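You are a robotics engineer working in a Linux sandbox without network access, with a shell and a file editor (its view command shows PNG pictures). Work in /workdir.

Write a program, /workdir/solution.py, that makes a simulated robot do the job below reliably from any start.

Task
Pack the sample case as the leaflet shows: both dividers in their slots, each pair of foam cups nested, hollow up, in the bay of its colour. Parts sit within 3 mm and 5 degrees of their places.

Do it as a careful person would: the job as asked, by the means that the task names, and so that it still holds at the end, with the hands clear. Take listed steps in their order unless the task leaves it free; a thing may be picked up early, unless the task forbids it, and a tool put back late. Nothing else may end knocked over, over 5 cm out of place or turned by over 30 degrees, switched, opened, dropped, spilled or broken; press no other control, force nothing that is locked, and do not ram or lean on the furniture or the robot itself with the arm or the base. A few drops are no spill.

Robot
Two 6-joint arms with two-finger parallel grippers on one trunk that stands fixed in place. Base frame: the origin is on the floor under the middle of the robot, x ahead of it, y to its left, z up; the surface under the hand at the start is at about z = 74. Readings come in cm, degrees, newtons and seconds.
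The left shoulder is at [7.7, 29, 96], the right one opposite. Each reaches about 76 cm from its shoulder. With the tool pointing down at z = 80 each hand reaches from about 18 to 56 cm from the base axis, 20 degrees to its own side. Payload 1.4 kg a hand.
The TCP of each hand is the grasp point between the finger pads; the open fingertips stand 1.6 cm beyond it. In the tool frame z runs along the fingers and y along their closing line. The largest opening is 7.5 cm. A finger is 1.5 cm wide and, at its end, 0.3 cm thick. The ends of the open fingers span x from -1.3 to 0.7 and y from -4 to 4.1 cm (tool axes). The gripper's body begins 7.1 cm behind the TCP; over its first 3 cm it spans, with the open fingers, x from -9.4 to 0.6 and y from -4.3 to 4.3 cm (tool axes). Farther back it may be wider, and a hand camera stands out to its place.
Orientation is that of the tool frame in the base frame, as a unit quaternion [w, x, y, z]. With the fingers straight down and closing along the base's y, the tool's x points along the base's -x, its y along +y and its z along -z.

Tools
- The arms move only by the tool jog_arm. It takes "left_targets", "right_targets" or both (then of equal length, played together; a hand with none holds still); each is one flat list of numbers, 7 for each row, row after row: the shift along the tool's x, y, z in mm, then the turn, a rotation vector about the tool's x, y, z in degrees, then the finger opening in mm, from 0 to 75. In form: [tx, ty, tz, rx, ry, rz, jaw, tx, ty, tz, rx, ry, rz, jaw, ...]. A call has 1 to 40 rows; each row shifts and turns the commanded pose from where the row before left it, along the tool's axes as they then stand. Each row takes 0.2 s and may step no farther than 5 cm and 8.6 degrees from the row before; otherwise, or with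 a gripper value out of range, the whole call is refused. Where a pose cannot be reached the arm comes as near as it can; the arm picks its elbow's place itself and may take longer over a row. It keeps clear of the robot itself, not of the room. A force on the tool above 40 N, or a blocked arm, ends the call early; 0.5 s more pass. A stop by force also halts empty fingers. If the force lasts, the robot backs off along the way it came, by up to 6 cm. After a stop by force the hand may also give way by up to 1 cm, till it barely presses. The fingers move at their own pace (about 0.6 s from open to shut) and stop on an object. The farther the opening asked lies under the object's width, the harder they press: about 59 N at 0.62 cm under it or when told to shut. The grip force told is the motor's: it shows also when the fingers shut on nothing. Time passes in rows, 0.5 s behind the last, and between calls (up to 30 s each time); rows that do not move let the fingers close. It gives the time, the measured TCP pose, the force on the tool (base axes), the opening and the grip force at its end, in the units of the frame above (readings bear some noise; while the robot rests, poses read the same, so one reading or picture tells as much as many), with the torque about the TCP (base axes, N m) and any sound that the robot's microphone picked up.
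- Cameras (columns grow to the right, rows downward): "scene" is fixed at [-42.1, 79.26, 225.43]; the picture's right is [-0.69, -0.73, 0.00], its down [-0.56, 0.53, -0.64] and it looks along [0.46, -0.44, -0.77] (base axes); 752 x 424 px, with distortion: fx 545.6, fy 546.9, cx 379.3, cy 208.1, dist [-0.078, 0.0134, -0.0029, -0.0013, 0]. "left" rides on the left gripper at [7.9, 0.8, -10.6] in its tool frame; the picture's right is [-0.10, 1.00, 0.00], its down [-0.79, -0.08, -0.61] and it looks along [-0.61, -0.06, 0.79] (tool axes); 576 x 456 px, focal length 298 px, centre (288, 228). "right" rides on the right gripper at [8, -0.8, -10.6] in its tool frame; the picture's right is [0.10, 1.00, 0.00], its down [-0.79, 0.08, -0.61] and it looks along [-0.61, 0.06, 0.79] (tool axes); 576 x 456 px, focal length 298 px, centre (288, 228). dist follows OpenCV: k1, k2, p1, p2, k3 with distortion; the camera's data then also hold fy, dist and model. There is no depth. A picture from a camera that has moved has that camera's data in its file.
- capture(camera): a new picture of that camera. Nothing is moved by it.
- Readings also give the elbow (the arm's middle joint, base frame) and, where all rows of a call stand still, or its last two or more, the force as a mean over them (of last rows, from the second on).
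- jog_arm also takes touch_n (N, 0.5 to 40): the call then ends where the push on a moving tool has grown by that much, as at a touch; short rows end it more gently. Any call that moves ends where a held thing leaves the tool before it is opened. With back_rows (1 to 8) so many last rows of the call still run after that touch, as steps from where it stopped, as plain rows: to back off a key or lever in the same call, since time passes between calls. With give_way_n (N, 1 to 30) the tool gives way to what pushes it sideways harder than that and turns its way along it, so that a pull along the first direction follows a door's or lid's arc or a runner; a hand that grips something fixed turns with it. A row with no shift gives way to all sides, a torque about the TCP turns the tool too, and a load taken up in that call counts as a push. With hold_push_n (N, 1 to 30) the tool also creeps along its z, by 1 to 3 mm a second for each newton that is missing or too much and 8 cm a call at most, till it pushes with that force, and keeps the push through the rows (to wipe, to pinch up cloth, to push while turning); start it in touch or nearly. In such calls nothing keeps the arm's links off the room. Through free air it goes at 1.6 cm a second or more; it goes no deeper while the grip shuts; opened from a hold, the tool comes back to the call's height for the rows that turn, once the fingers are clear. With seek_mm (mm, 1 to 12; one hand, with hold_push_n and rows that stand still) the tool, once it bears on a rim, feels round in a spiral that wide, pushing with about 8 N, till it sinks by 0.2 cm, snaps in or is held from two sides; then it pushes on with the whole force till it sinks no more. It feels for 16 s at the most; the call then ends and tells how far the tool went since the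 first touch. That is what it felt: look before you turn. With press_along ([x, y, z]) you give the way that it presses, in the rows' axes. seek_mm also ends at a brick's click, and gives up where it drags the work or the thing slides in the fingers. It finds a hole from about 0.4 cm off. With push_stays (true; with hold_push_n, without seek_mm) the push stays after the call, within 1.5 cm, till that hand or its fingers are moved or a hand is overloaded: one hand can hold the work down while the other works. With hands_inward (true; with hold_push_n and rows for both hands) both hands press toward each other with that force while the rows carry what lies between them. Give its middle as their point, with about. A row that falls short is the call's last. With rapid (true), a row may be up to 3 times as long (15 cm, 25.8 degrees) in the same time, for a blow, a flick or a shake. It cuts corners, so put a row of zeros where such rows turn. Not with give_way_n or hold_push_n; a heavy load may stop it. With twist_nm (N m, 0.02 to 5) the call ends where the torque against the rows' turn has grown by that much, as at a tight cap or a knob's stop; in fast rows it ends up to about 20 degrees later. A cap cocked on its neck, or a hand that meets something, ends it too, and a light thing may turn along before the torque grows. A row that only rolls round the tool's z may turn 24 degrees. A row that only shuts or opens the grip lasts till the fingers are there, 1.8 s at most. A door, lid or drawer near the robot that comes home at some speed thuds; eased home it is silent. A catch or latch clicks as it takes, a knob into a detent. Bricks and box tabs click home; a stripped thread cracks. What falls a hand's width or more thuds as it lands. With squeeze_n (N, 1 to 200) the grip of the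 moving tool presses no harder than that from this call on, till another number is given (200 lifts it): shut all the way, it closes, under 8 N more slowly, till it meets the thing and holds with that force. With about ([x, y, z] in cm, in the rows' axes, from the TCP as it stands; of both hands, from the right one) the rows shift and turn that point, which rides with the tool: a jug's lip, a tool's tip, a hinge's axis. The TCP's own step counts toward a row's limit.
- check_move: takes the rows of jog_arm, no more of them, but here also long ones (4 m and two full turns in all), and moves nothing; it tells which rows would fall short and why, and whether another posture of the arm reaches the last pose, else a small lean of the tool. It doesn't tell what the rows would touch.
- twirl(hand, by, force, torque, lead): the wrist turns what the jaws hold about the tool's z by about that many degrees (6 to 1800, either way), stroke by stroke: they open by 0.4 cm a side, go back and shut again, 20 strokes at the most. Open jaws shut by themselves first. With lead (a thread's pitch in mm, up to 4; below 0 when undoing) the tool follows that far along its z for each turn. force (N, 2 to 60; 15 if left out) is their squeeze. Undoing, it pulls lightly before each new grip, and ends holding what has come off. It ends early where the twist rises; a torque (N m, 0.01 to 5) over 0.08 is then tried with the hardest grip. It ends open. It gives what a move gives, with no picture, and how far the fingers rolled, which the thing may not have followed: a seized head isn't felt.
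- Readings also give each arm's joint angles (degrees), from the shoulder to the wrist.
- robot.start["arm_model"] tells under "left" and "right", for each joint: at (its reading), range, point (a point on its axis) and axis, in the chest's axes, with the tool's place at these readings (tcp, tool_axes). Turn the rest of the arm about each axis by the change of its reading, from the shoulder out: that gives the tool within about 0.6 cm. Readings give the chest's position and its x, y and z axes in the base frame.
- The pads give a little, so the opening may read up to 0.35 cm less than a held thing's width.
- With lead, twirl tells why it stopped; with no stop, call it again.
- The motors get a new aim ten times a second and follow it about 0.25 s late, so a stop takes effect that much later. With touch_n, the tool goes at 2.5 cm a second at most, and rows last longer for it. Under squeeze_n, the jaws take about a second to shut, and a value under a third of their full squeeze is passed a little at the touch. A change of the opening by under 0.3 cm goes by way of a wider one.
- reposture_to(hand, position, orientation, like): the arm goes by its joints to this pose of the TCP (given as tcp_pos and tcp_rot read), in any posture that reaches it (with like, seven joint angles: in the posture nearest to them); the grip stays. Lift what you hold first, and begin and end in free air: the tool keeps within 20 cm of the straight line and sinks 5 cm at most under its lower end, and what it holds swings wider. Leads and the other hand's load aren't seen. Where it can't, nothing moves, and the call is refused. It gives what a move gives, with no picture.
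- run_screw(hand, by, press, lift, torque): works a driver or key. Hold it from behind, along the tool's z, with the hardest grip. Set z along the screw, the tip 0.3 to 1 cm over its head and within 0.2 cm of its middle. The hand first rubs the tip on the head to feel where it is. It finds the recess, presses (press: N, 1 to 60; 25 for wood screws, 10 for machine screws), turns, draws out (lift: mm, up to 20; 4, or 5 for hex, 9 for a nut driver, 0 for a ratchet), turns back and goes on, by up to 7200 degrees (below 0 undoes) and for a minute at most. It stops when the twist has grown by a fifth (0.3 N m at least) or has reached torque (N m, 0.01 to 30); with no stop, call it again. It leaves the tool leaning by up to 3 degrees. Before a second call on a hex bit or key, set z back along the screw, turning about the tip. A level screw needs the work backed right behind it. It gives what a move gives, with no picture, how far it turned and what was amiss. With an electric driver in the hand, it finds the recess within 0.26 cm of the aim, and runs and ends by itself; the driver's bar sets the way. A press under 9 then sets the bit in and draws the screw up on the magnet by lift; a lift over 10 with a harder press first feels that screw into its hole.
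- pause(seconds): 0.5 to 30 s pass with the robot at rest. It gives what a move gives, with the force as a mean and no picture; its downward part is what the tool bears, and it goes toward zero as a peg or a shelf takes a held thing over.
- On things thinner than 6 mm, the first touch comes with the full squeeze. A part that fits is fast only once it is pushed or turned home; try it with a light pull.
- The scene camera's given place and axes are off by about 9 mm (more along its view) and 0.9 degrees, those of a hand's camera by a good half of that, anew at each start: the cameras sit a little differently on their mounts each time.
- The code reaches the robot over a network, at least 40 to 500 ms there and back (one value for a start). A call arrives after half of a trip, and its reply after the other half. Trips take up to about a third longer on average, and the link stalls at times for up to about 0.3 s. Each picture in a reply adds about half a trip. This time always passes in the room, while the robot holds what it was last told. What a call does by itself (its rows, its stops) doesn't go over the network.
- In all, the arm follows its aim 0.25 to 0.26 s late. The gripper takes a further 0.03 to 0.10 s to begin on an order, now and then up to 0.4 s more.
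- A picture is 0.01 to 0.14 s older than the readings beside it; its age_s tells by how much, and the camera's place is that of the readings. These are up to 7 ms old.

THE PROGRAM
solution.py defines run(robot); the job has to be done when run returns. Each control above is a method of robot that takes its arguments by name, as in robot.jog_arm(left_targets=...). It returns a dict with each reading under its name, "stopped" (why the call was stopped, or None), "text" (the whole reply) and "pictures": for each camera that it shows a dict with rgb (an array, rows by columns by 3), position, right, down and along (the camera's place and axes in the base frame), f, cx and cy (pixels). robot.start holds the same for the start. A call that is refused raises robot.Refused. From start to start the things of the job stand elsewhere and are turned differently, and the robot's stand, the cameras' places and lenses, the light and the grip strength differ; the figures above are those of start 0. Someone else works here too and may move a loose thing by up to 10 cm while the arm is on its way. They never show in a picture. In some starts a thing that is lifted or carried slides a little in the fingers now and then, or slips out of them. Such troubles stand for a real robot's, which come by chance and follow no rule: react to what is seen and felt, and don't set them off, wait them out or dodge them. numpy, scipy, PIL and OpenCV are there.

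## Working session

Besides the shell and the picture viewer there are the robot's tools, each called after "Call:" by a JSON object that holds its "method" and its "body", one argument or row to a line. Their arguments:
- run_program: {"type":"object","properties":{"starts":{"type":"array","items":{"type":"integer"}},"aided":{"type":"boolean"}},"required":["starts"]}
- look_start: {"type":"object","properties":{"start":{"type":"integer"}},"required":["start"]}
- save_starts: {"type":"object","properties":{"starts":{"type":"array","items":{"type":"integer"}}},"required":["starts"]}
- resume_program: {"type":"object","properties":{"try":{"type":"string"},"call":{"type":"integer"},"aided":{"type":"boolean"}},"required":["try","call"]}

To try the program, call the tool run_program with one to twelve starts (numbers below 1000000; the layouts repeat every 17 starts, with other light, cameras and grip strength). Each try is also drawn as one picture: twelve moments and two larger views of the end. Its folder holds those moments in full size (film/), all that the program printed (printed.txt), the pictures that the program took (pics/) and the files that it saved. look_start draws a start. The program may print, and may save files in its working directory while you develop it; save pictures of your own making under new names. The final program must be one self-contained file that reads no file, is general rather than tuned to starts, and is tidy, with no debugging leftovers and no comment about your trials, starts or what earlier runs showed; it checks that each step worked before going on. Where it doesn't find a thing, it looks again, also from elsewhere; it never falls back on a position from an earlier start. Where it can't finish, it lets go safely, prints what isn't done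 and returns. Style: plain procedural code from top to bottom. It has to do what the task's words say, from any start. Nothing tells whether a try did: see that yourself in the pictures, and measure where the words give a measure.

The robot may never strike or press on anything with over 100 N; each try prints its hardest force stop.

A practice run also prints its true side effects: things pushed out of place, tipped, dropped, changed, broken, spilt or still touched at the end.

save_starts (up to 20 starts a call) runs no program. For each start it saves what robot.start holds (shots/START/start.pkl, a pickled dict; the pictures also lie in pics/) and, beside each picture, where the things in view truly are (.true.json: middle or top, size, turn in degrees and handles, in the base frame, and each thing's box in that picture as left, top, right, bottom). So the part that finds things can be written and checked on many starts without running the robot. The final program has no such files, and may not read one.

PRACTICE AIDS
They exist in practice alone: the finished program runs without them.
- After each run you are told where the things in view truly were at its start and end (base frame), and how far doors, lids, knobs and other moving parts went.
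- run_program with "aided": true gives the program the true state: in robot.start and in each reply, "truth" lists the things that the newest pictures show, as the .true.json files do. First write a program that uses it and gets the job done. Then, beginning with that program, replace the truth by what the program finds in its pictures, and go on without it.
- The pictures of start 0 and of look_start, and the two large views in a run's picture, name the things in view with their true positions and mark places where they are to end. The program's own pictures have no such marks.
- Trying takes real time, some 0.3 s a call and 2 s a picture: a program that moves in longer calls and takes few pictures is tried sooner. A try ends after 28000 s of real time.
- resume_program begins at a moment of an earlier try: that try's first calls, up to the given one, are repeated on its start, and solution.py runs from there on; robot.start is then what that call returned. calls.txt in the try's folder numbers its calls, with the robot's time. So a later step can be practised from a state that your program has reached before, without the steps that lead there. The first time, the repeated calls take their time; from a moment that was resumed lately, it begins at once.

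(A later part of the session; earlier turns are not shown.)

```bash
cd /workdir/dev; cat p6_calib.py p7_find.py
```

```text
# ---------------------------------------------------------------- learning the arms' flaws from the case

def convincing(fit, count=120):
    return fit['share'] > 0.6 and fit['count'] > count


def sighting(arm, view, fit):
    """What one picture of the case says: the reading, the case as the camera saw it, and the weight of that."""
    spread = np.linalg.inv(fit['information'] + 1e-6 * np.eye(6)) + np.linalg.inv(loose(0.06, 0.12) ** 2)
    return dict(arm=arm, view=view, read=view['read'], seen=inverse(view['pose']) @ fit['pose'],
                weight=np.linalg.cholesky(np.linalg.inv(spread)).T, discs=disc_tones(view, fit['pose']))


def calibrate(world, sightings):
    """Fit both arms' flaws and the case's place to the sightings. Gives the worst misfit, in standard deviations."""
    def adopt(values):
        world['case']['pose'] = shift(*values[:2]) @ turn(z=values[2])
        misfits = []
        for arm, flaws in zip(world['arms'], values[3:].reshape(2, -1)):
            arm['flaws'] = FLAW_USUAL + FLAW_SPREAD * flaws
            own = [s for s in sightings if s['arm'] is arm]
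            if own:
                read, seen, weight = [np.array([s[key] for s in own]) for key in ('read', 'seen', 'weight')]
                miss = offset(true_tool(arm, read) @ camera_seat(arm) @ seen, world['case']['pose'])
                misfits.append(np.einsum('nij,nj->ni', weight, miss).ravel())
            if arm['tips'] is not None:
                misfits.append((apply(camera_seat(arm), arm['tips']) - TIP * UP) / 0.03)
        return np.concatenate(misfits)

    case = world['case']['pose']
    start = np.r_[case[:2, 3], heading(case), *[(arm['flaws'] - FLAW_USUAL) / FLAW_SPREAD for arm in world['arms']]]
    best = least_squares(lambda values: np.r_[adopt(values), values[3:]], start, max_nfev=5).x
    return np.abs(adopt(best)).max()


def measure_tips(arm, sightings):
    """Note where, counted from the camera, the pictures show the middle between the open fingertips."""
    views = [dict(s['view'], pose=camera_seat(arm)) for s in sightings if s['arm'] is arm]
    fit = fit_edges(np.eye(4), views, lambda T, view, reach: [(moved_edges(T, FINGER_EDGES), -GREY, None)],
                    (14, 10, 7, 5, 3, 2, 2), hinged(np.eye(4), shift(z=1), 0.5, 0.1))
    log('tips', arm['hand'], offset(fit['pose'], np.eye(4)), fit['count'], fit['share'])
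    arm['tips'] = apply(inverse(camera_seat(arm)) @ fit['pose'], TIP * UP) if convincing(fit) else None


def first_sighting(world, arm):
    """Look for the case from one high viewpoint after another."""
    for x, y in itertools.product((44, 56, 34), (0, 18, -18)):
        distance, slant, yaw = grid([36, 40, 44], [25, 32, 39, 46], np.arange(-60, 61, 10))
        target = [x, y, 0] if world['case']['pose'] is None else world['case']['pose'][:3, 3] + [x - 44, y, 0]
        choices = best_first(world, arm, viewpoints(arm, target, distance, slant, yaw), (distance + slant) / 30)
        if not travel(world, arm, choices, jaw=10 * WIDE):
            continue
        view = look(world, arm)
        fit = search_case(world, view, 4)
        if convincing(fit, 250):
            if world['case']['pose'] is None:
                world['home'] = world['case']['pose'] = levelled(fit['pose'])
            return sighting(arm, view, fit)
    raise Trouble('the case is not to be seen')


def further_sighting(world, arm, sightings):
    """See the case from the posture that differs most from those so far."""
    distance, slant, yaw, twist = grid([24, 29, 34], [5, 18, 31, 44], np.arange(-180, 180, 15), [-40, -20, 0, 20, 40])
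    poses = viewpoints(arm, world['case']['pose'][:3, 3], distance, slant, yaw, twist)
    earlier = posture(arm, np.array([s['read'] for s in sightings if s['arm'] is arm]))
    novelty = length((posture(arm, poses)[:, None] - earlier) * [2, 1.5, 1, 1, 1, 0.5]).min(1)
    if not travel(world, arm, best_first(world, arm, poses, -np.minimum(novelty, 45 * len(earlier)), room=10)):
        return []
    view = look(world, arm)
    fit = fit_case(world, view, world['case']['pose'], (10, 7, 5, 3, 2, 2), loose(1.5, 3))
    if not convincing(fit, 200):
        fit = search_case(world, view, 3)
    return [sighting(arm, view, fit)] if convincing(fit, 200) else []


def learn_arms(world):
    """Calibrate both arms on the case and on their own fingers. Begin anew if the pictures disagree, as when the case
    is moved meanwhile."""
    for attempt in range(3):
        sightings = []
        for arm, count in zip(world['arms'] * 2, (6, 7, 1)):
            take_over(world, arm)
            for _ in range(count):
                known = sum(s['arm'] is arm for s in sightings)
                world['doubt'] = 2.5 if known < 3 else 1.0
                sightings += further_sighting(world, arm, sightings) if known else [first_sighting(world, arm)]
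                misfit = calibrate(world, sightings)
                if attempt == 0 and misfit < 5:
                    world['home'] = world['case']['pose']
                log('calib', arm['hand'], len(sightings), misfit, world['case']['pose'][:2, 3], heading(world['case']['pose']))
        for arm in world['arms']:
            measure_tips(arm, sightings)
        complete = len(sightings) >= 11 and all(arm['tips'] is not None for arm in world['arms'])
        if calibrate(world, sightings) < 5 and complete:
            left, right = [apply(mounting(arm), arm['base']) - arm['base'] for arm in world['arms']]
            world.update(doubt=0.0, platform=shift(*(left + right) / 2) @ turn(z=right[0] - left[0]))
            for arm in world['arms']:
                arm['discs'] = np.nanmedian([s['discs'] for s in sightings if s['arm'] is arm], axis=0)
            return
    raise Trouble('the pictures of the case do not agree with each other')


def make_world(robot):
    return dict(arms=[make_arm(robot, hand) for hand in HANDS], case=dict(pose=None), things=[], home=shift(38),
                platform=np.eye(4), doubt=2.5)


# ---------------------------------------------------------------- finding cups and dividers

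# For each divider: the colour mix that rises toward it, its tint, its heading in the case, and its notch up or down.
DIVIDERS = {'blue': dict(key=np.array([-0.7, -0.3, 1.0]), tint=[-0.5, -0.9], yaw=90, notch=1),
            'yellow': dict(key=np.array([0.5, 0.5, -1.0]), tint=[0.25, 0.9], yaw=0, notch=-1)}


def bowl_points(x, y):
    return stack(x, y, np.interp(np.hypot(x, y), *CUP_INSIDE.T))


def through_mouth(points, eye):
    """Which points inside a cup can be seen from the eye, both in the cup's frame."""
    rise = eye[..., 2:] - points[..., 2:]
    crossing = points + (eye - points) * (CUP_TOP - points[..., 2:]) / np.where(np.abs(rise) < 1e-6, 1e-6, rise)
    return (length(crossing[..., :2]) < CUP_RADIUS - 0.2) & (eye[..., 2] > CUP_TOP)


def cup_tone(view, T, boxes=(), cups=()):
    """The usual tone of the inside of a cup at T, or None where too little of it shows."""
    points = bowl_points(*np.vstack([ring(r, 0, 24) for r in (2, 3, 4)])[:, :2].T)
    points = apply(T, points[through_mouth(points, apply(inverse(T), view['pose'][:3, 3]))])
    points = points[in_sight(view, points, boxes, cups)] if len(points) else points
    return np.median(tone(sample(view['image'], project(view, points))), axis=0) if len(points) > 8 else None


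def cup_edges(T, view):
    """A cup's outline along its rim and along its wall, the borders of its stripe, and its soft near rim."""
    eye = apply(inverse(T), view['pose'][:3, 3])
    uv = project(view, apply(T, CUP_HULL))
    hull = CUP_HULL[cv2.convexHull(uv.astype(np.float32), returnPoints=False)[:, 0]]
    ahead = np.roll(hull, -1, 0) - hull
    long = length(ahead) > 0.9
    points = np.vstack([hull, hull[long] + ahead[long] / 2])
    outline = np.c_[points, unit(np.vstack([np.cross(UP, hull), ahead[long]])), 2.3 * UP - points]
    on_rim = points[:, 2] > CUP_TOP - 0.01
    stripe = []
    for side in (-1, 1):
        line = bowl_points(np.arange(-4.65, 4.7, 0.3), side * STRIPE)
        rows = np.c_[line, unit(np.gradient(line, axis=0)), np.tile([0, side, 0], (len(line), 1))]
        stripe.append(rows[through_mouth(line, eye)])
    near = CUP_RIM[length(CUP_RIM[:, None, :3] - points[on_rim]).min(1, initial=9) > 0.3]
    return [moved_edges(T, edges) for edges in (outline[on_rim], outline[~on_rim], np.vstack(stripe), near)]


def fit_cup(world, views, T, weight, cup=None, reaches=NARROW):
    """Fit a cup. One that is nested shows no wall of its own, so that its near rim has to stand in."""
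    boxes, known = solids(world, [cup])
    cups = [other for other in known if length(other[:3, 3] - T[:3, 3]) > 5]
    nested = cup is not None and any(length(other[:3, 3] - T[:3, 3]) < 2.5 for other in known)

    def outline(T, view, reach):
        rim, wall, stripe, near = [visible(view, edges, boxes, cups) for edges in cup_edges(T, view)]
        inside = cup_tone(view, T, boxes, cups)
        parts = [(rim, None, inside), (stripe, None, inside)]
        if reach < (5 if nested else 3):
            parts.append((near, None, inside))
        if reach < 10 and not nested:
            parts.append((wall, None, None))
        return parts
    fit = fit_edges(T, views, outline, reaches, weight)
    fit['tone'] = cup_tone(views[0], fit['pose'], boxes, cups)
    fit['stripe'] = stripe_contrast(views[0], fit['pose'])
    return fit


def stripe_contrast(view, T):
    """How well the picture shows a stripe where a cup at T would have it."""
    x = np.arange(-4.2, 4.3, 0.6)
    lines = [bowl_points(x, y) for y in (0, -1, 1)]
    eye = apply(inverse(T), view['pose'][None, :3, 3])
    uv = [project(view, apply(T, line)) for line in lines]
    seen = through_mouth(lines[0], eye) & (sample(view['free'], uv[0]) > 0.9)
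    middle, left, right = [tone(sample(view['image'], each)) for each in uv]
    contrast = np.minimum(length(middle - left), length(middle - right)) - 0.7 * length(left - right)
    return (np.clip(contrast, 0, 0.3) * seen).sum(-1) / (seen.sum(-1) + 2)


def good_cup(fit, count=45, share=0.7):
    return fit['share'] > share and fit['count'] > count and fit['stripe'] > 0.025 and fit['tone'] is not None


def cup_near(world, view, T, cup=None):
    """The best fit of a cup whose rim appears about where that of a level cup at T would."""
    tilt, toward, yaw = grid([0, 14, 28], np.radians(np.arange(0, 360, 45)), np.arange(0, 180, 4))
    rim = shift(z=CUP_TOP - 0.4)
    poses = T @ rim @ turn(tilt * np.cos(toward), tilt * np.sin(toward)) @ turn(z=yaw) @ inverse(rim)
    contrast = stripe_contrast(view, poses)
    fits = []
    while len(fits) < 5 and contrast.max() > 0.015 and not any(good_cup(f) and f['share'] > 0.85 for f in fits):
        k = np.argmax(contrast * ((tilt == 0) | bool(fits)))
        fits.append(fit_cup(world, [view], poses[k], loose([2, 2, 0.7], [12, 12, 10]), cup))
        contrast[(tilt == tilt[k]) & ((toward == toward[k]) | (tilt == 0))] = 0
    return max(fits, key=lambda fit: fit['share'] * good_cup(fit), default=None)


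def fallen_cup(world, view, spot):
    """The best fit of a cup that has fallen onto something near the spot and leans far over, or None."""
    du, dv = gradients(view)
    field = ((du + 1j * dv) ** 2).sum(-1) / ((du ** 2 + dv ** 2).sum(-1) + 0.012 ** 2) * view['free']
    field = cv2.GaussianBlur(np.dstack([field.real, field.imag]), (0, 0), 1.8)
    x, y, z = grid(np.arange(-5.5, 5.6, 0.5), np.arange(-5.5, 5.6, 0.5), [4.5, 6, 7.5])
    guesses = []
    for tilt, toward in itertools.product((20, 33, 46, 59), np.radians(np.arange(0, 360, 20))):
        poses = shift(*spot) @ shift(x, y, z) @ turn(tilt * np.cos(toward), tilt * np.sin(toward)) @ shift(z=-CUP_TOP)
        uv = project(view, apply(poses, CUP_RIM[::3, :3]))
        along = unit(np.roll(uv, 1, 1) - np.roll(uv, -1, 1)) @ [1, -1j]
        support = -(sample(field, uv) @ [1, 1j] * along ** 2).real.mean(1)
        turned = poses[support.argmax()] @ turn(z=np.arange(0, 180, 4))
        contrast = stripe_contrast(view, turned)
        guesses.append((support.max() * np.sqrt(min(contrast.max(), 0.12)), turned[contrast.argmax()]))
    guesses.sort(key=lambda guess: -guess[0])
    fits = [fit_cup(world, [view], T, loose(1, 8), None, (12,) + NARROW) for score, T in guesses[:6] if score > 0.05]
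    log('   fallen', spot, [round(float(g[0]), 2) for g in guesses[:6]], [(int(f['count']), round(float(f['share']), 2), round(float(f['stripe']), 3), int(tilt_of(f['pose']))) for f in fits])
    return max(filter(good_cup, fits), key=lambda fit: fit['share'] * fit['count'], default=None)


def cups_in(world, view):
    """Fits of all the cups that stand in the picture."""
    found = []
    for score, T in search(view, [CUP_RIM], [0], 10):
        if score > 14 and all(length(T[:2, 3] - fit['pose'][:2, 3]) > 6 for fit in found):
            fit = cup_near(world, view, T)
            if fit and good_cup(fit) and -1.5 < fit['pose'][2, 3] < 5:
                found.append(fit)
    return found


def divider_edges(T, view):
    """The edges of a divider's outline and of its upper face, each marked toward the inside."""
    eye = apply(inverse(T), view['pose'][:3, 3])
    upper = np.argmax(np.abs(T[2, :3]))
    pixels = 2 * PLATE[[1, 2, 1]] * np.abs(eye) / (eye @ eye) * view['f']
    facing = (np.abs(eye) > PLATE) & ((pixels > 7) | [True, upper == 1, True])
    edges = []
    for axis, a, b in itertools.permutations(range(3)):
        for sa, sb in itertools.product((-1, 1), repeat=2):
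            front, beside = facing[a] and sa * eye[a] > 0, facing[b] and sb * eye[b] > 0
            if front and (not beside or a == upper and pixels[a] > 4):
                start = PLATE * (sa * np.eye(3)[a] + sb * np.eye(3)[b] - np.eye(3)[axis])
                step = (0.5, 0.1, 0.25)[axis]
                edges.append(edge(start, start + 2 * PLATE * np.eye(3)[axis], -sb * np.eye(3)[b], step))
    return moved_edges(T, np.vstack(edges))


def top_edges(T, view):
    edges = divider_edges(T, view)
    return edges[apply(inverse(T), edges[:, :3])[:, 2] > PLATE[2] - 0.15]


def top_shows(world, view, T, divider):
    """Whether the picture has the divider's upper edge just where it would be at T."""
    edges = visible(view, top_edges(T, view), *solids(world, [divider]))
    if len(edges) < 20:
        return False
    miss, _, found = match_edges(view, edges, 2, DIVIDERS[divider['name']]['key'])
    return np.mean(found & (np.abs(miss) < 1.25)) > 0.7


def fit_divider(world, views, T, weight, divider, reaches=(10, 7, 5, 3, 2, 2)):
    boxes, cups = solids(world, [divider])

    def outline(T, view, reach):
        key = DIVIDERS[divider['name']]['key'] if reach > 2 else None
        return [(visible(view, divider_edges(T, view), boxes, cups), key, None)]
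    return fit_edges(T, views, outline, reaches, weight)


def good_divider(fit, count=50):
    return fit['share'] > 0.7 and fit['count'] > count


def divider_colour(view, divider):
    """How strongly each pixel has the divider's colour."""
    along = unit(DIVIDERS[divider['name']]['tint'])
    tint = tone(view['image'])[..., 1:] - view['discs'][3, 1:]
    return np.clip(tint @ along - 2 * np.abs(tint @ [along[1], -along[0]]) - 0.22, 0, 0.2).astype(np.float32)


def divider_guesses(world, view, divider, middle):
    """Where the divider's colour has the shape of its upper face, if it stands or lies as at the pose `middle`."""
    top = np.abs(middle[:3, :3] @ PLATE) * [[1, 1, 1], [-1, 1, 1], [-1, -1, 1], [1, -1, 1], [1, 1, 1]] + middle[:3, 3]
    outline = np.vstack([edge(a, b, UP) for a, b in zip(top, top[1:])])
    colour = np.dstack([300 * divider_colour(view, divider)] * 3)
    return [T @ middle for score, T in search(dict(view, image=colour), [outline], np.arange(0, 180, 3), 3)
            if score > 10 and apply(inverse(world['home']), T[:3, 3])[0] < CASE_OUT + 2]


def face_colour(world, view, T, divider, heights):
    """At twelve places along a divider at T and at the given heights on it: 1 where the picture has its colour, -1
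    where it has another, and 0 where the place is hidden."""
    face = apply(T, stack(*grid(np.linspace(-10.7, 10.7, 12), [0], heights)))
    coloured = divider_colour(dict(view, image=sample(view['image'], project(view, face))), divider) > 0
    return (np.where(coloured, 1, -1) * in_sight(view, face, *solids(world, [divider]))).reshape(12, -1)


def standing_divider(world, view, divider):
    """The pose of the divider if the picture shows it standing on the board with both its ends, or None."""
    fits = []
    for T in divider_guesses(world, view, divider, shift(z=PLATE[2])):
        fit = fit_divider(world, [view], T, hinged(T, T, [1.5, 0.7, 0.3], [0.3, 0.5, 3]), divider)
        face = face_colour(world, view, fit['pose'], divider, [0.5, 2])
        if good_divider(fit) and face[[0, -1]].max(1).min() > 0 and face.sum() > 0.2 * np.abs(face).sum():
            fits.append(fit)
    return max(fits, key=lambda fit: fit['count'] * fit['share'])['pose'] if fits else None


def notch_contrast(world, view, T, divider):
    """How well the picture shows a notch where a divider at T would have it."""
    x, y, z = grid([-1, -0.15, 0, 0.15, 1], [0], DIVIDERS[divider['name']]['notch'] * np.array([0.7, 1.2, 1.7]))
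    points = apply(T, stack(x, y, z))
    tones = tone(sample(view['image'], project(view, points))).reshape(5, 3, 3)
    contrast = np.minimum(length(tones[1:4] - tones[0]), length(tones[1:4] - tones[4])).max(0)
    return contrast @ in_sight(view, points, *solids(world, [divider])).reshape(5, 3).all(0)


def tumbled_divider(world, views, divider, guesses):
    """The pose of a divider that may lean any way, by pictures from several sides and rough guesses; or None."""
    fits = []
    for T, roll in itertools.product(guesses, (0, 45, 90, 135)):
        fit = fit_divider(world, views, T @ turn(x=roll), hinged(T, T, 2, [15, 6, 6]), divider, BROAD)
        faces = np.array([face_colour(world, view, fit['pose'], divider, [-1.9, -0.6, 0.6, 1.9]) for view in views])
        areas = [cv2.contourArea(cv2.convexHull(project(view, apply(fit['pose'], corners(PLATE))).astype(np.float32)))
                 for view in views]
        fits.append(dict(fit, covers=faces.mean((1, 2)) @ areas, shows=np.abs(faces).mean((1, 2)) @ areas))
    fit = max(fits, key=lambda fit: fit['covers'] * fit['count'] ** 0.5)
    log('   tumbled', fit['pose'][:3, 3], tilt_of(fit['pose']), fit['count'], fit['share'], int(fit['covers']), int(fit['shows']))
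    either = fit['pose'], fit['pose'] @ turn(x=180)
    contrasts = [sum(notch_contrast(world, view, T, divider) for view in views) + 0.2 * T[2, 2] for T in either]
    log('   notch', np.array(contrasts))
    return either[np.argmax(contrasts)] if fit['share'] > 0.5 and fit['covers'] > 0.7 * fit['shows'] > 2000 else None
```

```bash
cd /workdir/dev; cat p8_grip.py p9_track.py
```

```text
# ---------------------------------------------------------------- choosing grips

LEAN = 33.0
# How far the fingers open to take a thing and the least gap to other things that goes with it, from roomy to tight.
OPENINGS = {'cup': ((2.0, 0.25), (0.85, -0.03), (0.85, -0.2)),
            'divider': ((1.5, 0.25), (1.1, 0.2), (1.1, 0.0), (0.9, -0.2), (0.9, -0.4))}
LOOSE, SHUT, SECOND_WALL = 0.85, 0.5, 0.3
# Widths that the shut jaws read: less than the first when empty, and between the others on one well taken wall.
EMPTY, THINNEST, THICKEST = 0.065, 0.105, 0.58
HEADROOM = {'cup': 0.9, 'divider': 7.0}


def cup_grips(depth, thicker):
    """Tool poses in a cup's frame that pinch its rim to the given depth, the poses once the cup has swung round to lie
    flat between the pads, and their costs."""
    azimuth, flip, twist = grid(np.arange(0, 360, 3), [0, 180], [0, 10, 20])
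    wall = turn(z=azimuth) @ shift(0, 4.97, 3.62) @ turn(x=180 - LEAN) @ shift(y=-thicker / 2) @ turn(z=flip)
    grips = wall @ shift(z=depth - twist / 105) @ turn(y=-twist) @ shift(-0.08, 0, -TIP)
    way = np.cos(np.radians(flip))
    swing = turn(2.6 * way, twist / 20 - 1, way * (0.26 * twist - 5.2))
    return grips, grips @ shift(z=1.1) @ swing @ shift(z=-1.1), twist / (100 * depth ** 2)


def divider_grips():
    """Tool poses in a standing divider's frame, the poses once it hangs free between the pads, and their costs."""
    along, flip, pitch, lean, way = grid([-6, -4.5, -3, -1.5, 1.5, 3, 4.5, 6], [0, 180], [-20, -10, 0, 10, 20],
                                         [0, 8, 14, 17, 20, 23, 26], [-1, 1])
    top = shift(along, 0, PLATE[2] - np.interp(lean, [0, 20], [1.0, 0.45]))
    hand = turn(z=flip) @ turn(y=180 - pitch) @ shift(0.3, 0, -0.8)
    holds = top @ hand
    end_unseen = inverse(holds)[:, 0, 3] > 0
    cost = np.abs(np.abs(along) - 3) / 12 + np.abs(pitch) / 40 + lean * (1 / 4 + np.abs(along) / 40) + end_unseen
    return top @ turn(x=way * lean) @ hand, holds, cost


def spanning_grips(T):
    """Like divider_grips, for taking a divider that lies at T across its height; the fingertips stop over the floor."""
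    along, face, flip, pitch = grid([-7.5, -6, -4.5, -3, 3, 4.5, 6, 7.5], [90, -90], [0, 180], [-12, 0, 12, 24])
    middles = shift(along) @ turn(x=face) @ turn(z=flip)
    depth = np.clip(apply(T @ middles, np.outer([-1, 1], [0, PLATE[2], 0]))[..., 2].min(-1) - 0.6, 0.15, 0.6)
    grips = middles @ shift(z=np.abs(pitch) / 105 - depth) @ turn(y=180 - pitch) @ shift(-0.08, 0, -TIP)
    return grips, grips, np.abs(np.abs(along) - 5) / 8 + np.abs(pitch) / (100 * depth)


def eased(thing, T, tools):
    """Where the tools go once they have shut on the thing at T. One that leans against a divider rights itself, and
    tips the divider toward it as far as the clips allow, so that nothing jams."""
    if thing['kind'] == 'cup':
        return tools
    local = inverse(T) @ tools @ shift(z=0.8)
    pinching = np.abs(local[..., 1, 1]) > 0.5
    lean = np.degrees(np.arcsin(local[..., 2, 1] * np.sign(local[..., 1, 1]) * pinching))
    tipped = np.clip(lean, -8, 8)
    return T @ nudged(local, stack(0, -tipped / 16, 0, -np.clip(lean - tipped, -10, 10), 0, 0)) @ shift(z=-0.8)


def backed(T, height=CLUTTER_TOP + 1.2):
    """The tool drawn back along its fingers until their tips stand at the given height."""
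    tip = T[..., 2, 3] + TIP * T[..., 2, 2]
    return T @ shift(z=-np.maximum(height - tip, 2) / np.maximum(-T[..., 2, 2], 0.4))


def way_up(world, thing, T):
    """Three shifts that take a thing from T up into free air, out from the platform's edge if it stands near that."""
    skin = apply(T, SKIN[thing['kind']])
    first, margin = (0.4, 1.2) if thing['kind'] == 'cup' else (2.8, 3.5)
    away = max(0, apply(world['platform'] @ PLATFORM[0], PLATFORM[1])[0] + margin - skin[:, 0].min())
    rise = max(CLUTTER_TOP + HEADROOM[thing['kind']] - skin[:, 2].min(), first + 0.4)
    return shift([0, away, away], 0, [first, first + 0.2, rise])


def release_tools(thing, goal, holds):
    """Tool poses for letting go at the goal. A cup for the floor is tipped a little, which keeps the fingers off the
    bay's walls. One that goes into another stays high enough for the outer finger to clear the lower one's rim."""
    if thing['kind'] == 'divider':
        return shift(z=0.05) @ place_of(goal) @ holds
    tips = apply(holds, finger_section(TIP, 0, 1)[[0, 2]])
    if goal['layer']:
        depth = (stack(CUP_RADIUS - length(tips[..., :2]), CUP_TOP - tips[..., 2]) @ [0.545, 0.839]).max(-1)
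        return shift(z=np.clip((depth + 0.2) / 0.839 - NESTED, 0.28, 0.7)) @ place_of(goal) @ holds
    outward = unit(tips.mean(-2) * [1, 1, 0])
    tipping = shift(z=1) @ turn(2 * outward[..., 1], -2 * outward[..., 0]) @ shift(z=-1)
    return shift(z=0.18) @ place_of(goal) @ tipping @ holds


def nested_with(world, thing, T):
    """The other cups that stand under or over the thing at T: their walls have about the same centre."""
    centre = apply(T, CUP_BALL * UP)
    cups = [t for t in world['things'] if t['kind'] == thing['kind'] == 'cup' and t is not thing]
    return [t for t in cups if t['pose'] is not None and length(apply(place_of(t), CUP_BALL * UP) - centre) < 3.5]


def rating(world, arm, thing, T, tools, width, enough):
    """Cost of taking or leaving the thing at T with each of the tool poses: infinite without reach or room there, on
    the way that the open fingers take, and on the way with the thing."""
    touched = [thing] + nested_with(world, thing, T)
    empty = np.stack([tools, tools @ shift(z=-1), backed(tools)], axis=1)
    laden = np.concatenate([[np.eye(4)], way_up(world, thing, T)]) @ eased(thing, T, tools)[:, None]
    reads = reading_for(arm, np.concatenate([empty, laden], axis=1))
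    room = joint_room(arm, reads).min(1)
    gap, floor = np.full(len(tools), -1.0), min(0, T[2, 3] - 0.9) if thing['kind'] == 'divider' else 0
    some = room > (3 if enough > -0.1 else 1.5)
    if some.any():
        gap[some] = clearance(world, arm, tools[some], width, touched, floor)
        some &= gap > enough
    if some.any():
        gap[some] = np.minimum(clearance(world, arm, empty[some], width, touched, floor).min(1),
                               clearance(world, arm, laden[some], SHUT, touched, floor).min(1))
    cost = np.maximum(0, 1 - room / 18) ** 2 * 3 + np.maximum(0, 1 - gap / (0.4 + 3 * max(enough, 0))) * 2
    stretch = np.maximum(0, 55 - posture(arm, reads[:, 0])[:, 2]) / 22
    return np.where(gap > enough, cost + stretch ** 2, np.inf)


def goal_rating(world, arm, thing, goal, holds, width, enough):
    return rating(world, arm, thing, place_of(goal), release_tools(thing, goal, holds), width, enough)


def held_rating(world, arm, goal, enough):
    return goal_rating(world, arm, arm['thing'], goal, inverse(arm['thing']['pose'])[None], arm['loose'], enough)[0]


def failures(thing, grips):
    """How often each grip, or one much like it, has failed on the thing."""
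    distance, angle = apart(grips, np.reshape(thing['failed'], (-1, 1, 4, 4)))
    return ((distance < 2) & (angle < 30)).sum(0)


def best_move(world, thing, goals, opening, pair=False):
    """The cheapest way to take a thing, or a nested pair by both its walls, to one of the goals; or None.
    Grips that have failed before cost extra, and so do those close to the rim of a cup that is to stay."""
    start, (width, enough), thicker = place_of(thing), opening, SECOND_WALL * pair
    staying = [] if pair else nested_with(world, thing, start)
    depth = 1.0 if pair else 0.42 if staying else 0.56 if any(goal['layer'] for goal in goals) else 0.72
    grips, holds, base = cup_grips(depth, thicker) if thing['kind'] == 'cup' else divider_grips()
    base = base + 2 * failures(thing, grips)
    for cup in staying:
        above = apply(inverse(place_of(cup)) @ start @ grips, finger_section(TIP, 0, 1))[..., 2].min(-1) - CUP_TOP
        base = base + 6 * np.clip(0.4 - above, 0, 1)
    best = dict(cost=np.inf, thing=thing, width=width + thicker, loose=LOOSE + thicker, least=THINNEST)
    for arm in world['arms']:
        taking = base + rating(world, arm, thing, start, start @ grips, best['width'], enough)
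        some = np.flatnonzero(np.isfinite(taking))
        for goal in goals if len(some) else ():
            cost = taking[some] + goal_rating(world, arm, thing, goal, holds[some], best['loose'], 0.0)
            if cost.min() < best['cost']:
                k = some[cost.argmin()]
                best.update(cost=cost.min(), arm=arm, grip=grips[k], hold=holds[k])
    return best if np.isfinite(best['cost']) else None


def lifting_move(world, divider):
    """The cheapest way to get a divider off the table however it lies: by either long edge, or across both; or None."""
    start, moves = place_of(divider), []
    grips, holds, base = divider_grips()
    kinds = [(turn(x=roll) @ grips, turn(x=roll) @ holds, base + roll / 90, 0) for roll in (0, 180)]
    kinds.append((*spanning_grips(start), 2 * (PLATE[2] - PLATE[1])))
    for arm, (grips, holds, base, wider) in itertools.product(world['arms'], kinds):
        cost = base + 2 * failures(divider, grips) + rating(world, arm, divider, start, start @ grips, 1.3 + wider, 0.1)
        k = cost.argmin()
        moves.append(dict(cost=cost[k], thing=divider, arm=arm, grip=grips[k], hold=holds[k],
                          width=1.3 + wider, loose=LOOSE + wider, least=THINNEST + 0.8 * wider))
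    log('   lifting', np.array([move['cost'] for move in moves]))
    return min((move for move in moves if np.isfinite(move['cost'])), key=lambda move: move['cost'], default=None)


def over_case(world, T):
    return np.abs(apply(inverse(world['case']['pose']), T[:3, 3])[:2]).max() < CASE_OUT


def twin(world, thing):
    """The other thing of the same colour, if there is one."""
    return next((t for t in world['things'] if t['name'] == thing['name'] and t is not thing), None)


def covered(world, thing):
    """Whether the second divider lies across this one, or another cup in it."""
    T = place_of(thing)
    if thing['kind'] == 'divider':
        return any(t['carrier'] is world['case'] for t in world['things'][1:2] if t is not thing)
    return any(not is_held(cup) and place_of(cup)[2, 3] > T[2, 3] for cup in nested_with(world, thing, T))


def places_of(world, thing, follow=0.7):
    """Where the thing belongs in the case; either end may point either way. A cup whose twin is packed belongs in
    that, and follows it by a share of its miss."""
    other = twin(world, thing)
    layer = int(other is not None and bool(other['packed']))
    if thing['kind'] == 'divider':
        place = shift(z=FLOOR + PLATE[2]) @ turn(z=DIVIDERS[thing['name']]['yaw'])
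    else:
        middle = BAYS[thing['bay'], :2]
        if layer:
            middle = middle + follow * (apply(other['pose'], 2.5 * UP)[:2] - middle)
        place = shift(*middle, FLOOR + NESTED * layer) @ turn(z=90)
    return [dict(pose=place @ turn(z=yaw), carrier=world['case'], layer=layer) for yaw in (0, 180)]


def nearest_place(world, thing):
    return min(places_of(world, thing, 0), key=lambda goal: apart(place_of(thing), place_of(goal))[1])


def onward_cost(world, thing, spot):
    """What it would cost to bring the thing to its place once it stands at the spot."""
    now = dict(thing)
    thing.update(pose=spot['pose'], carrier=None)
    move = best_move(world, thing, places_of(world, thing), OPENINGS[thing['kind']][0])
    thing.update(now)
    return 10 if move is None else min(move['cost'], 10)


def free_spots(world, thing):
    """Goals on the board where a cup can wait, the roomiest ones close to where it is."""
    spots = apply(world['home'], stack(*grid(np.arange(-14, 7, 2), np.arange(-38, 39, 2)), 0))
    boxes, cups = solids(world, [thing])
    overhang = (world['platform'] @ shift(z=-3) @ PLATFORM[0], PLATFORM[1])
    room = distance_to(spots + 3.5 * UP, boxes + [overhang], cups, -20)
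    inside = np.abs(apply(inverse(world['case']['pose']), spots)[:, :2]).max(1) < CASE_OUT
    clips = np.abs(apply(inverse(world['home']), spots)[:, 1]) < 15
    cost = length((spots - place_of(thing)[:3, 3])[:, :2]) / 10 - np.minimum(room, 9)
    cost[inside | clips | (room < 6) | (thing['kind'] != 'cup')] = np.inf
    goals = []
    for _ in range(3):
        if np.isfinite(cost).any():
            spot = spots[cost.argmin()]
            goals += [dict(pose=shift(*spot[:2]) @ turn(z=yaw), carrier=None, layer=0) for yaw in range(0, 360, 45)]
            cost[length(spots - spot) < 12] = np.inf
    return goals


# ---------------------------------------------------------------- keeping track of things

AIMED_AT, ACCEPTED = 0.23, 0.3
# Where a falling cup may come to lean, from the case: in a bay, or against the outside of a wall.
LEANING_SPOTS = np.vstack([BAYS, BAYS * [3, 1, 0], BAYS * [1, 3, 0]])


def make_things():
    """A thing's pose is None while it is missing. `packed` is None until it has been inspected where it now is."""
    things = [dict(kind='divider', name=name) for name in DIVIDERS]
    things += [dict(kind='cup', name=name, bay=bay) for bay, name in enumerate(BAY_NAMES) for _ in (0, 1)]
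    return [dict(thing, pose=None, carrier=None, origin=None, last=None, packed=None, failed=[], retries=0)
            for thing in things]


def called(thing):
    return f"{thing['name']} {thing['kind']}"


def lose(thing):
    thing.update(last=place_of(thing)[:3, 3], pose=None, carrier=None, packed=None)


def mistrust(world, thing):
    """Have a thing looked for again before it is next touched."""
    if thing['carrier'] is world['case']:
        thing['packed'] = None
    elif not is_held(thing):
        lose(thing)


def bay_of(view, fit):
    """The bay whose colour disc is most like the cup that was fitted."""
    return np.argmin(length((fit['tone'] + [0.12, 0, 0] - view['discs']) * [0.6, 1, 1]))


def has_colour(view, fit, thing):
    return thing['kind'] == 'divider' or bay_of(view, fit) == thing['bay']


def merit(fit):
    return fit['good'] * fit['share'] * fit['count']


def fit_thing(world, views, T, weight, thing, reaches=NARROW):
    if thing['kind'] == 'cup':
        fit = fit_cup(world, views, T, weight, thing, reaches)
        return dict(fit, good=good_cup(fit, 35, 0.58 if is_held(thing) else 0.7))
    fit = fit_divider(world, views, T, weight, thing, reaches)
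    return dict(fit, good=good_divider(fit, 12))


def sight_case(world, view):
    """The case's pose as this picture shows it, or None if it is not about where it was."""
    fits = []
    for x, y, wide in ((0, 0, ()), (0, 0, (20, 14, 10)), (0.4, 0, ()), (-0.4, 0, ()), (0, 0.4, ()), (0, -0.4, ())):
        T = levelled(world['case']['pose']) @ shift(x, y)
        fits.append(fit_case(world, view, T, wide + (7, 5, 3, 2, 2), loose([0.3, 0.3, 0.2], [0.4, 0.4, 0.7])))
        if fits[-1]['least'] > 0.72:
            break
    fit = max(fits, key=lambda fit: fit['count'] * (1.1 if fit is fits[0] else 1))
    log('   case', offset(fit['pose'], world['case']['pose']), fit['count'], fit['share'], fit['least'], len(fits))
    return fit['pose'] if fit['share'] > 0.6 and fit['least'] > 0.35 else None


def tied_to_case(world, view):
    """The view with its pose corrected so that it shows the case where that is taken to be, or None."""
    seen = sight_case(world, view)
    return None if seen is None else dict(view, pose=world['case']['pose'] @ inverse(seen) @ view['pose'])


def at_rest(world, view, fit, cup):
    """A cup's pose from its fit; one that is nearly level is taken to stand on its foot."""
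    T = fit['pose']
    if tilt_of(T) < 7:
        T = levelled(T @ shift(z=CUP_TOP), T[2, 3])
        T = fit_cup(world, [view], T, loose([0.5, 0.5, 0.3], [0.1, 0.1, 5]), cup, (4, 3, 2))['pose']
    return T


def fallen_divider(world, view, divider):
    """The pose of a divider that has left the hand, if the picture shows it: it is then looked at from both sides."""
    middles = shift(z=PLATE[2]), shift(z=FLOOR) @ turn(x=90), shift(z=CASE_TOP) @ turn(x=90)
    guesses = [T for middle in middles for T in divider_guesses(world, view, divider, middle)[:1]]
    if not guesses:
        return None
    sides = [look_at(world, guesses[0][:3, 3], (25, 35, 15), (34, 30), heading(guesses[0]) + way) for way in (90, -90)]
    views = [tied_to_case(world, each) or each for each in [view] + sides if each is not None]
    return tumbled_divider(world, views, divider, guesses)


def notice(world, view):
    """Note the cups and the missing dividers that the picture shows."""
    fits = cups_in(world, view)
    if any(t['packed'] for t in world['things']) and any(t['pose'] is None for t in world['things'][2:]):
        for spot in apply(world['case']['pose'], LEANING_SPOTS):
            fit = fallen_cup(world, view, spot) if in_sight(view, ring(3, CASE_TOP, 6) + spot).any() else None
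            if fit and tilt_of(fit['pose']) > (15 if over_case(world, fit['pose']) else 35):
                fits = [f for f in fits if length((f['pose'] - fit['pose'])[:3] @ [0, 0, CUP_TOP, 1]) > 3] + [fit]
    for fit in fits:
        pair = [t for t in world['things'] if t.get('bay') == bay_of(view, fit)]
        distances = [5 if t['pose'] is None else length(place_of(t)[:3, 3] - fit['pose'][:3, 3]) for t in pair]
        for distance, k in sorted(zip(distances, range(2))):
            cup = pair[k]
            if cup['carrier'] is None:
                put(cup, at_rest(world, view, fit, cup))
                log('   noticed', cup['name'], distance, cup['pose'][:3, 3], tilt_of(cup['pose']))
            if cup['carrier'] is None or distance < 4:
                break
    for divider in world['things'][:2]:
        if divider['pose'] is None:
            T = (standing_divider if divider['origin'] is None else fallen_divider)(world, view, divider)
            if T is not None:
                put(divider, T)
                log('   noticed', divider['name'], T[:3, 3], heading(T), tilt_of(T))


def look_at(world, target, slants=(0, 10, 20, 30, 40), distances=(30, 34), toward=None):
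    """A picture of the target, taken by a free hand and, if given, looking about toward that heading; or None."""
    distance, slant, yaw, twist = grid(distances, slants, np.arange(-180, 180, 15), [0, 20, -20])
    askew = wrap(yaw, 90) / 80 if toward is None else wrap(yaw - toward) / 40
    penalty = np.abs(slant - slants[0]) / 25 + np.abs(distance - distances[0]) / 20 + np.abs(askew)
    for arm in world['arms'] if target[1] > 0 else world['arms'][::-1]:
        poses = viewpoints(arm, target, distance, slant, yaw, twist)
        if arm['thing'] is None and (joint_room(arm, reading_for(arm, poses)) > 5).any():
            take_over(world, arm)
            if travel(world, arm, best_first(world, arm, poses, penalty), jaw=0):
                return look(world, arm)
    return None


def measure_platform(world):
    """Find the dark front face of the robot's platform, under whose edge things may stand."""
    half, expected = PLATFORM[1], world['platform'] @ PLATFORM[0]
    edges = np.vstack([edge([half[0], -30, z], [half[0], 30, z], -np.sign(z) * UP, 0.4) for z in (half[2], -half[2])])

    def outline(T, view, reach):
        return [(visible(view, moved_edges(T, edges)), -GREY, None)]
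    for ahead, y in ((5, 5), (5, -5), (10, 8), (10, -8)):
        view = look_at(world, apply(expected, [half[0] + ahead, y, 0]), (30, 40, 20), toward=180)
        if view is None:
            continue
        weight = loose([1, 0.01, 0.3], [0.5, 0.01, 1])
        fits = [fit_edges(shift(x) @ expected, [view], outline, (8, 5, 3, 2), weight) for x in np.arange(-2, 2.1, 0.5)]
        fit = max(fits, key=lambda fit: fit['count'] * fit['share'])
        log('platform', fit['pose'][0, 3] - PLATFORM[0][0, 3], fit['count'], fit['share'], view['pose'][:3, 3], world['case']['pose'][0, 3])
        if convincing(fit, 60):
            world['platform'] = shift(fit['pose'][0, 3] - expected[0, 3]) @ world['platform']
            return


def survey(world, wanted, enough=all):
    """Look over the table until enough of the wanted things are found, first near where one was last."""
    spots = [(-16, 0), (-8, 24), (-11, 41), (8, 39), (-8, -24), (-11, -41), (8, -39), (8, 21), (8, -21), (0, 0)]
    spots = apply(world['home'], [(x, y, 2) for x, y in spots])
    for near in [thing['last'] for thing in wanted if thing['last'] is not None][:1]:
        spots = np.vstack([[near[0], near[1], 2], spots[np.argsort(length(spots - near))]])
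    for slants, spot in itertools.product(((0, 10, 20, 30, 40), (40, 30, 20)), spots):
        if enough(thing['pose'] is not None for thing in wanted):
            break
        view = look_at(world, spot, slants, (34, 30))
        if view is not None:
            notice(world, view)


def find_case(world):
    """Look at the case from above, and search for it if it has been moved. Gives the picture."""
    for x, y in ((0, 0), (0, 12), (0, -12), (-10, 0)):
        view = look_at(world, world['case']['pose'][:3, 3] + [x, y, 2], (15, 25, 35), (34, 30, 38))
        if view is not None:
            case = sight_case(world, view)
            if case is None:
                fit = search_case(world, view, 0)
                case = fit['pose'] if convincing(fit) else None
            if case is not None:
                world['case']['pose'] = case
                return view
    raise Trouble('the case is not to be seen')


def measure(world, view, thing):
    """The pose of a thing that the picture shows near where it was thought to be, or None."""
    before = place_of(thing)
    if thing['kind'] == 'divider' and top_shows(world, view, place_of(nearest_place(world, thing)), thing):
        return place_of(nearest_place(world, thing))
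    fits = [fit_thing(world, [view], before, loose(0.4, 3), thing)]
    if thing['kind'] == 'cup':
        fits[0]['good'] = good_cup(fits[0], 35, 0.62)
        if fits[0]['good'] * fits[0]['share'] < 0.8:
            fits += [fit_thing(world, [view], fit['pose'], loose(0.4, 3), thing) for fit in cups_in(world, view)
                     if length(fit['pose'][:3, 3] - before[:3, 3]) < 5.5]
    log('   measured', called(thing), [(f['count'], round(f['share'], 2)) for f in fits])
    sound = [fit for fit in fits if fit['good'] and has_colour(view, fit, thing)]
    return max(sound, key=lambda fit: merit(fit) * (1.15 if fit is fits[0] else 1))['pose'] if sound else None


def sort_stack(world, cup):
    """A cup in the case shows by its height whether its twin stands under it, and by its wall's centre, where."""
    other, (x, y, z) = twin(world, cup), apply(cup['pose'], CUP_BALL * UP)
    under = any(t is other for t in nested_with(world, cup, place_of(cup))) and not is_held(other)
    if z > FLOOR + CUP_BALL + NESTED / 2 and (under or other['pose'] is None):
        yaw = heading(inverse(world['case']['pose']) @ place_of(other if under else cup))
        other.update(carrier=world['case'], pose=shift(x, y, FLOOR) @ turn(z=yaw))
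    elif under:
        lose(other)


def inspect(world, view, thing, limit=None):
    """Measure a thing in the case and note whether it sits within `limit` of its place; by default that is tight at
    first and wider with each retry. Tells whether the thing was seen."""
    limit = min(AIMED_AT + 0.015 * thing['retries'], ACCEPTED - 0.02) if limit is None else limit
    T = measure(world, view, thing)
    if T is None:
        log('INSPECT unseen', called(thing))
        return False
    put(thing, T, world['case'])
    if thing['kind'] == 'cup':
        sort_stack(world, thing)
    place = nearest_place(world, thing)
    goal = place_of(place)
    if thing['kind'] == 'divider':
        marks, extra = [[-9, 0, 2], [9, 0, 2]], 0.05
    elif place['layer']:
        marks, extra = np.outer([0, 1.8, CUP_BALL], UP), np.array([0.04, 0, 0])
    else:
        marks, extra = np.outer([2.5], UP), 0
    misses = apply(T, marks) - apply(goal, marks)
    misses = np.maximum(length(misses[:, :2]) - extra, np.abs(misses[:, 2]) - 0.1)
    thing['packed'] = bool(misses.max() < limit and (thing['kind'] == 'divider' or apart(T, goal)[1] < 2.1 + 8 * limit))
    for divider in world['things'][:2] if thing['packed'] and thing['kind'] == 'divider' else ():
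        if divider is thing or divider['carrier'] is world['case'] and covered(world, divider):
            divider.update(pose=nearest_place(world, divider)['pose'], packed=True)
    log('INSPECT', called(thing), place['layer'], thing['packed'], misses, offset(T, goal))
    return True


def inspect_closely(world, thing, limit=None):
    """Inspect a thing in the case from the side, from one viewpoint after another until it is seen."""
    middle = place_of(thing)[:3, 3]
    first = wrap(heading(place_of(thing)) + 70, 90) if thing['kind'] == 'divider' else -90 * np.sign(middle[1])
    for toward in first + np.array([0, 120, 240]):
        slants, distances = ((20, 30, 40), (21, 24, 28)) if thing['kind'] == 'cup' else ((35, 45, 25), (28, 32))
        view = look_at(world, middle + 2 * UP, slants, distances, toward)
        case = None if view is None else sight_case(world, view)
        if case is not None:
            world['case']['pose'] = case
            if inspect(world, view, thing, limit):
                return
    lose(thing)


def review(world):
    """Find the case anew, check what is packed and not covered, and note what else has got into the picture."""
    view = find_case(world)
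    exposed = [thing for thing in world['things'] if thing['packed'] and not covered(world, thing)]
    doubtful = [thing for thing in exposed if not (inspect(world, view, thing, ACCEPTED) and thing['packed'])]
    for thing in doubtful:
        inspect_closely(world, thing, ACCEPTED)
    if not all(thing['packed'] for thing in world['things']):
        notice(world, view)
```

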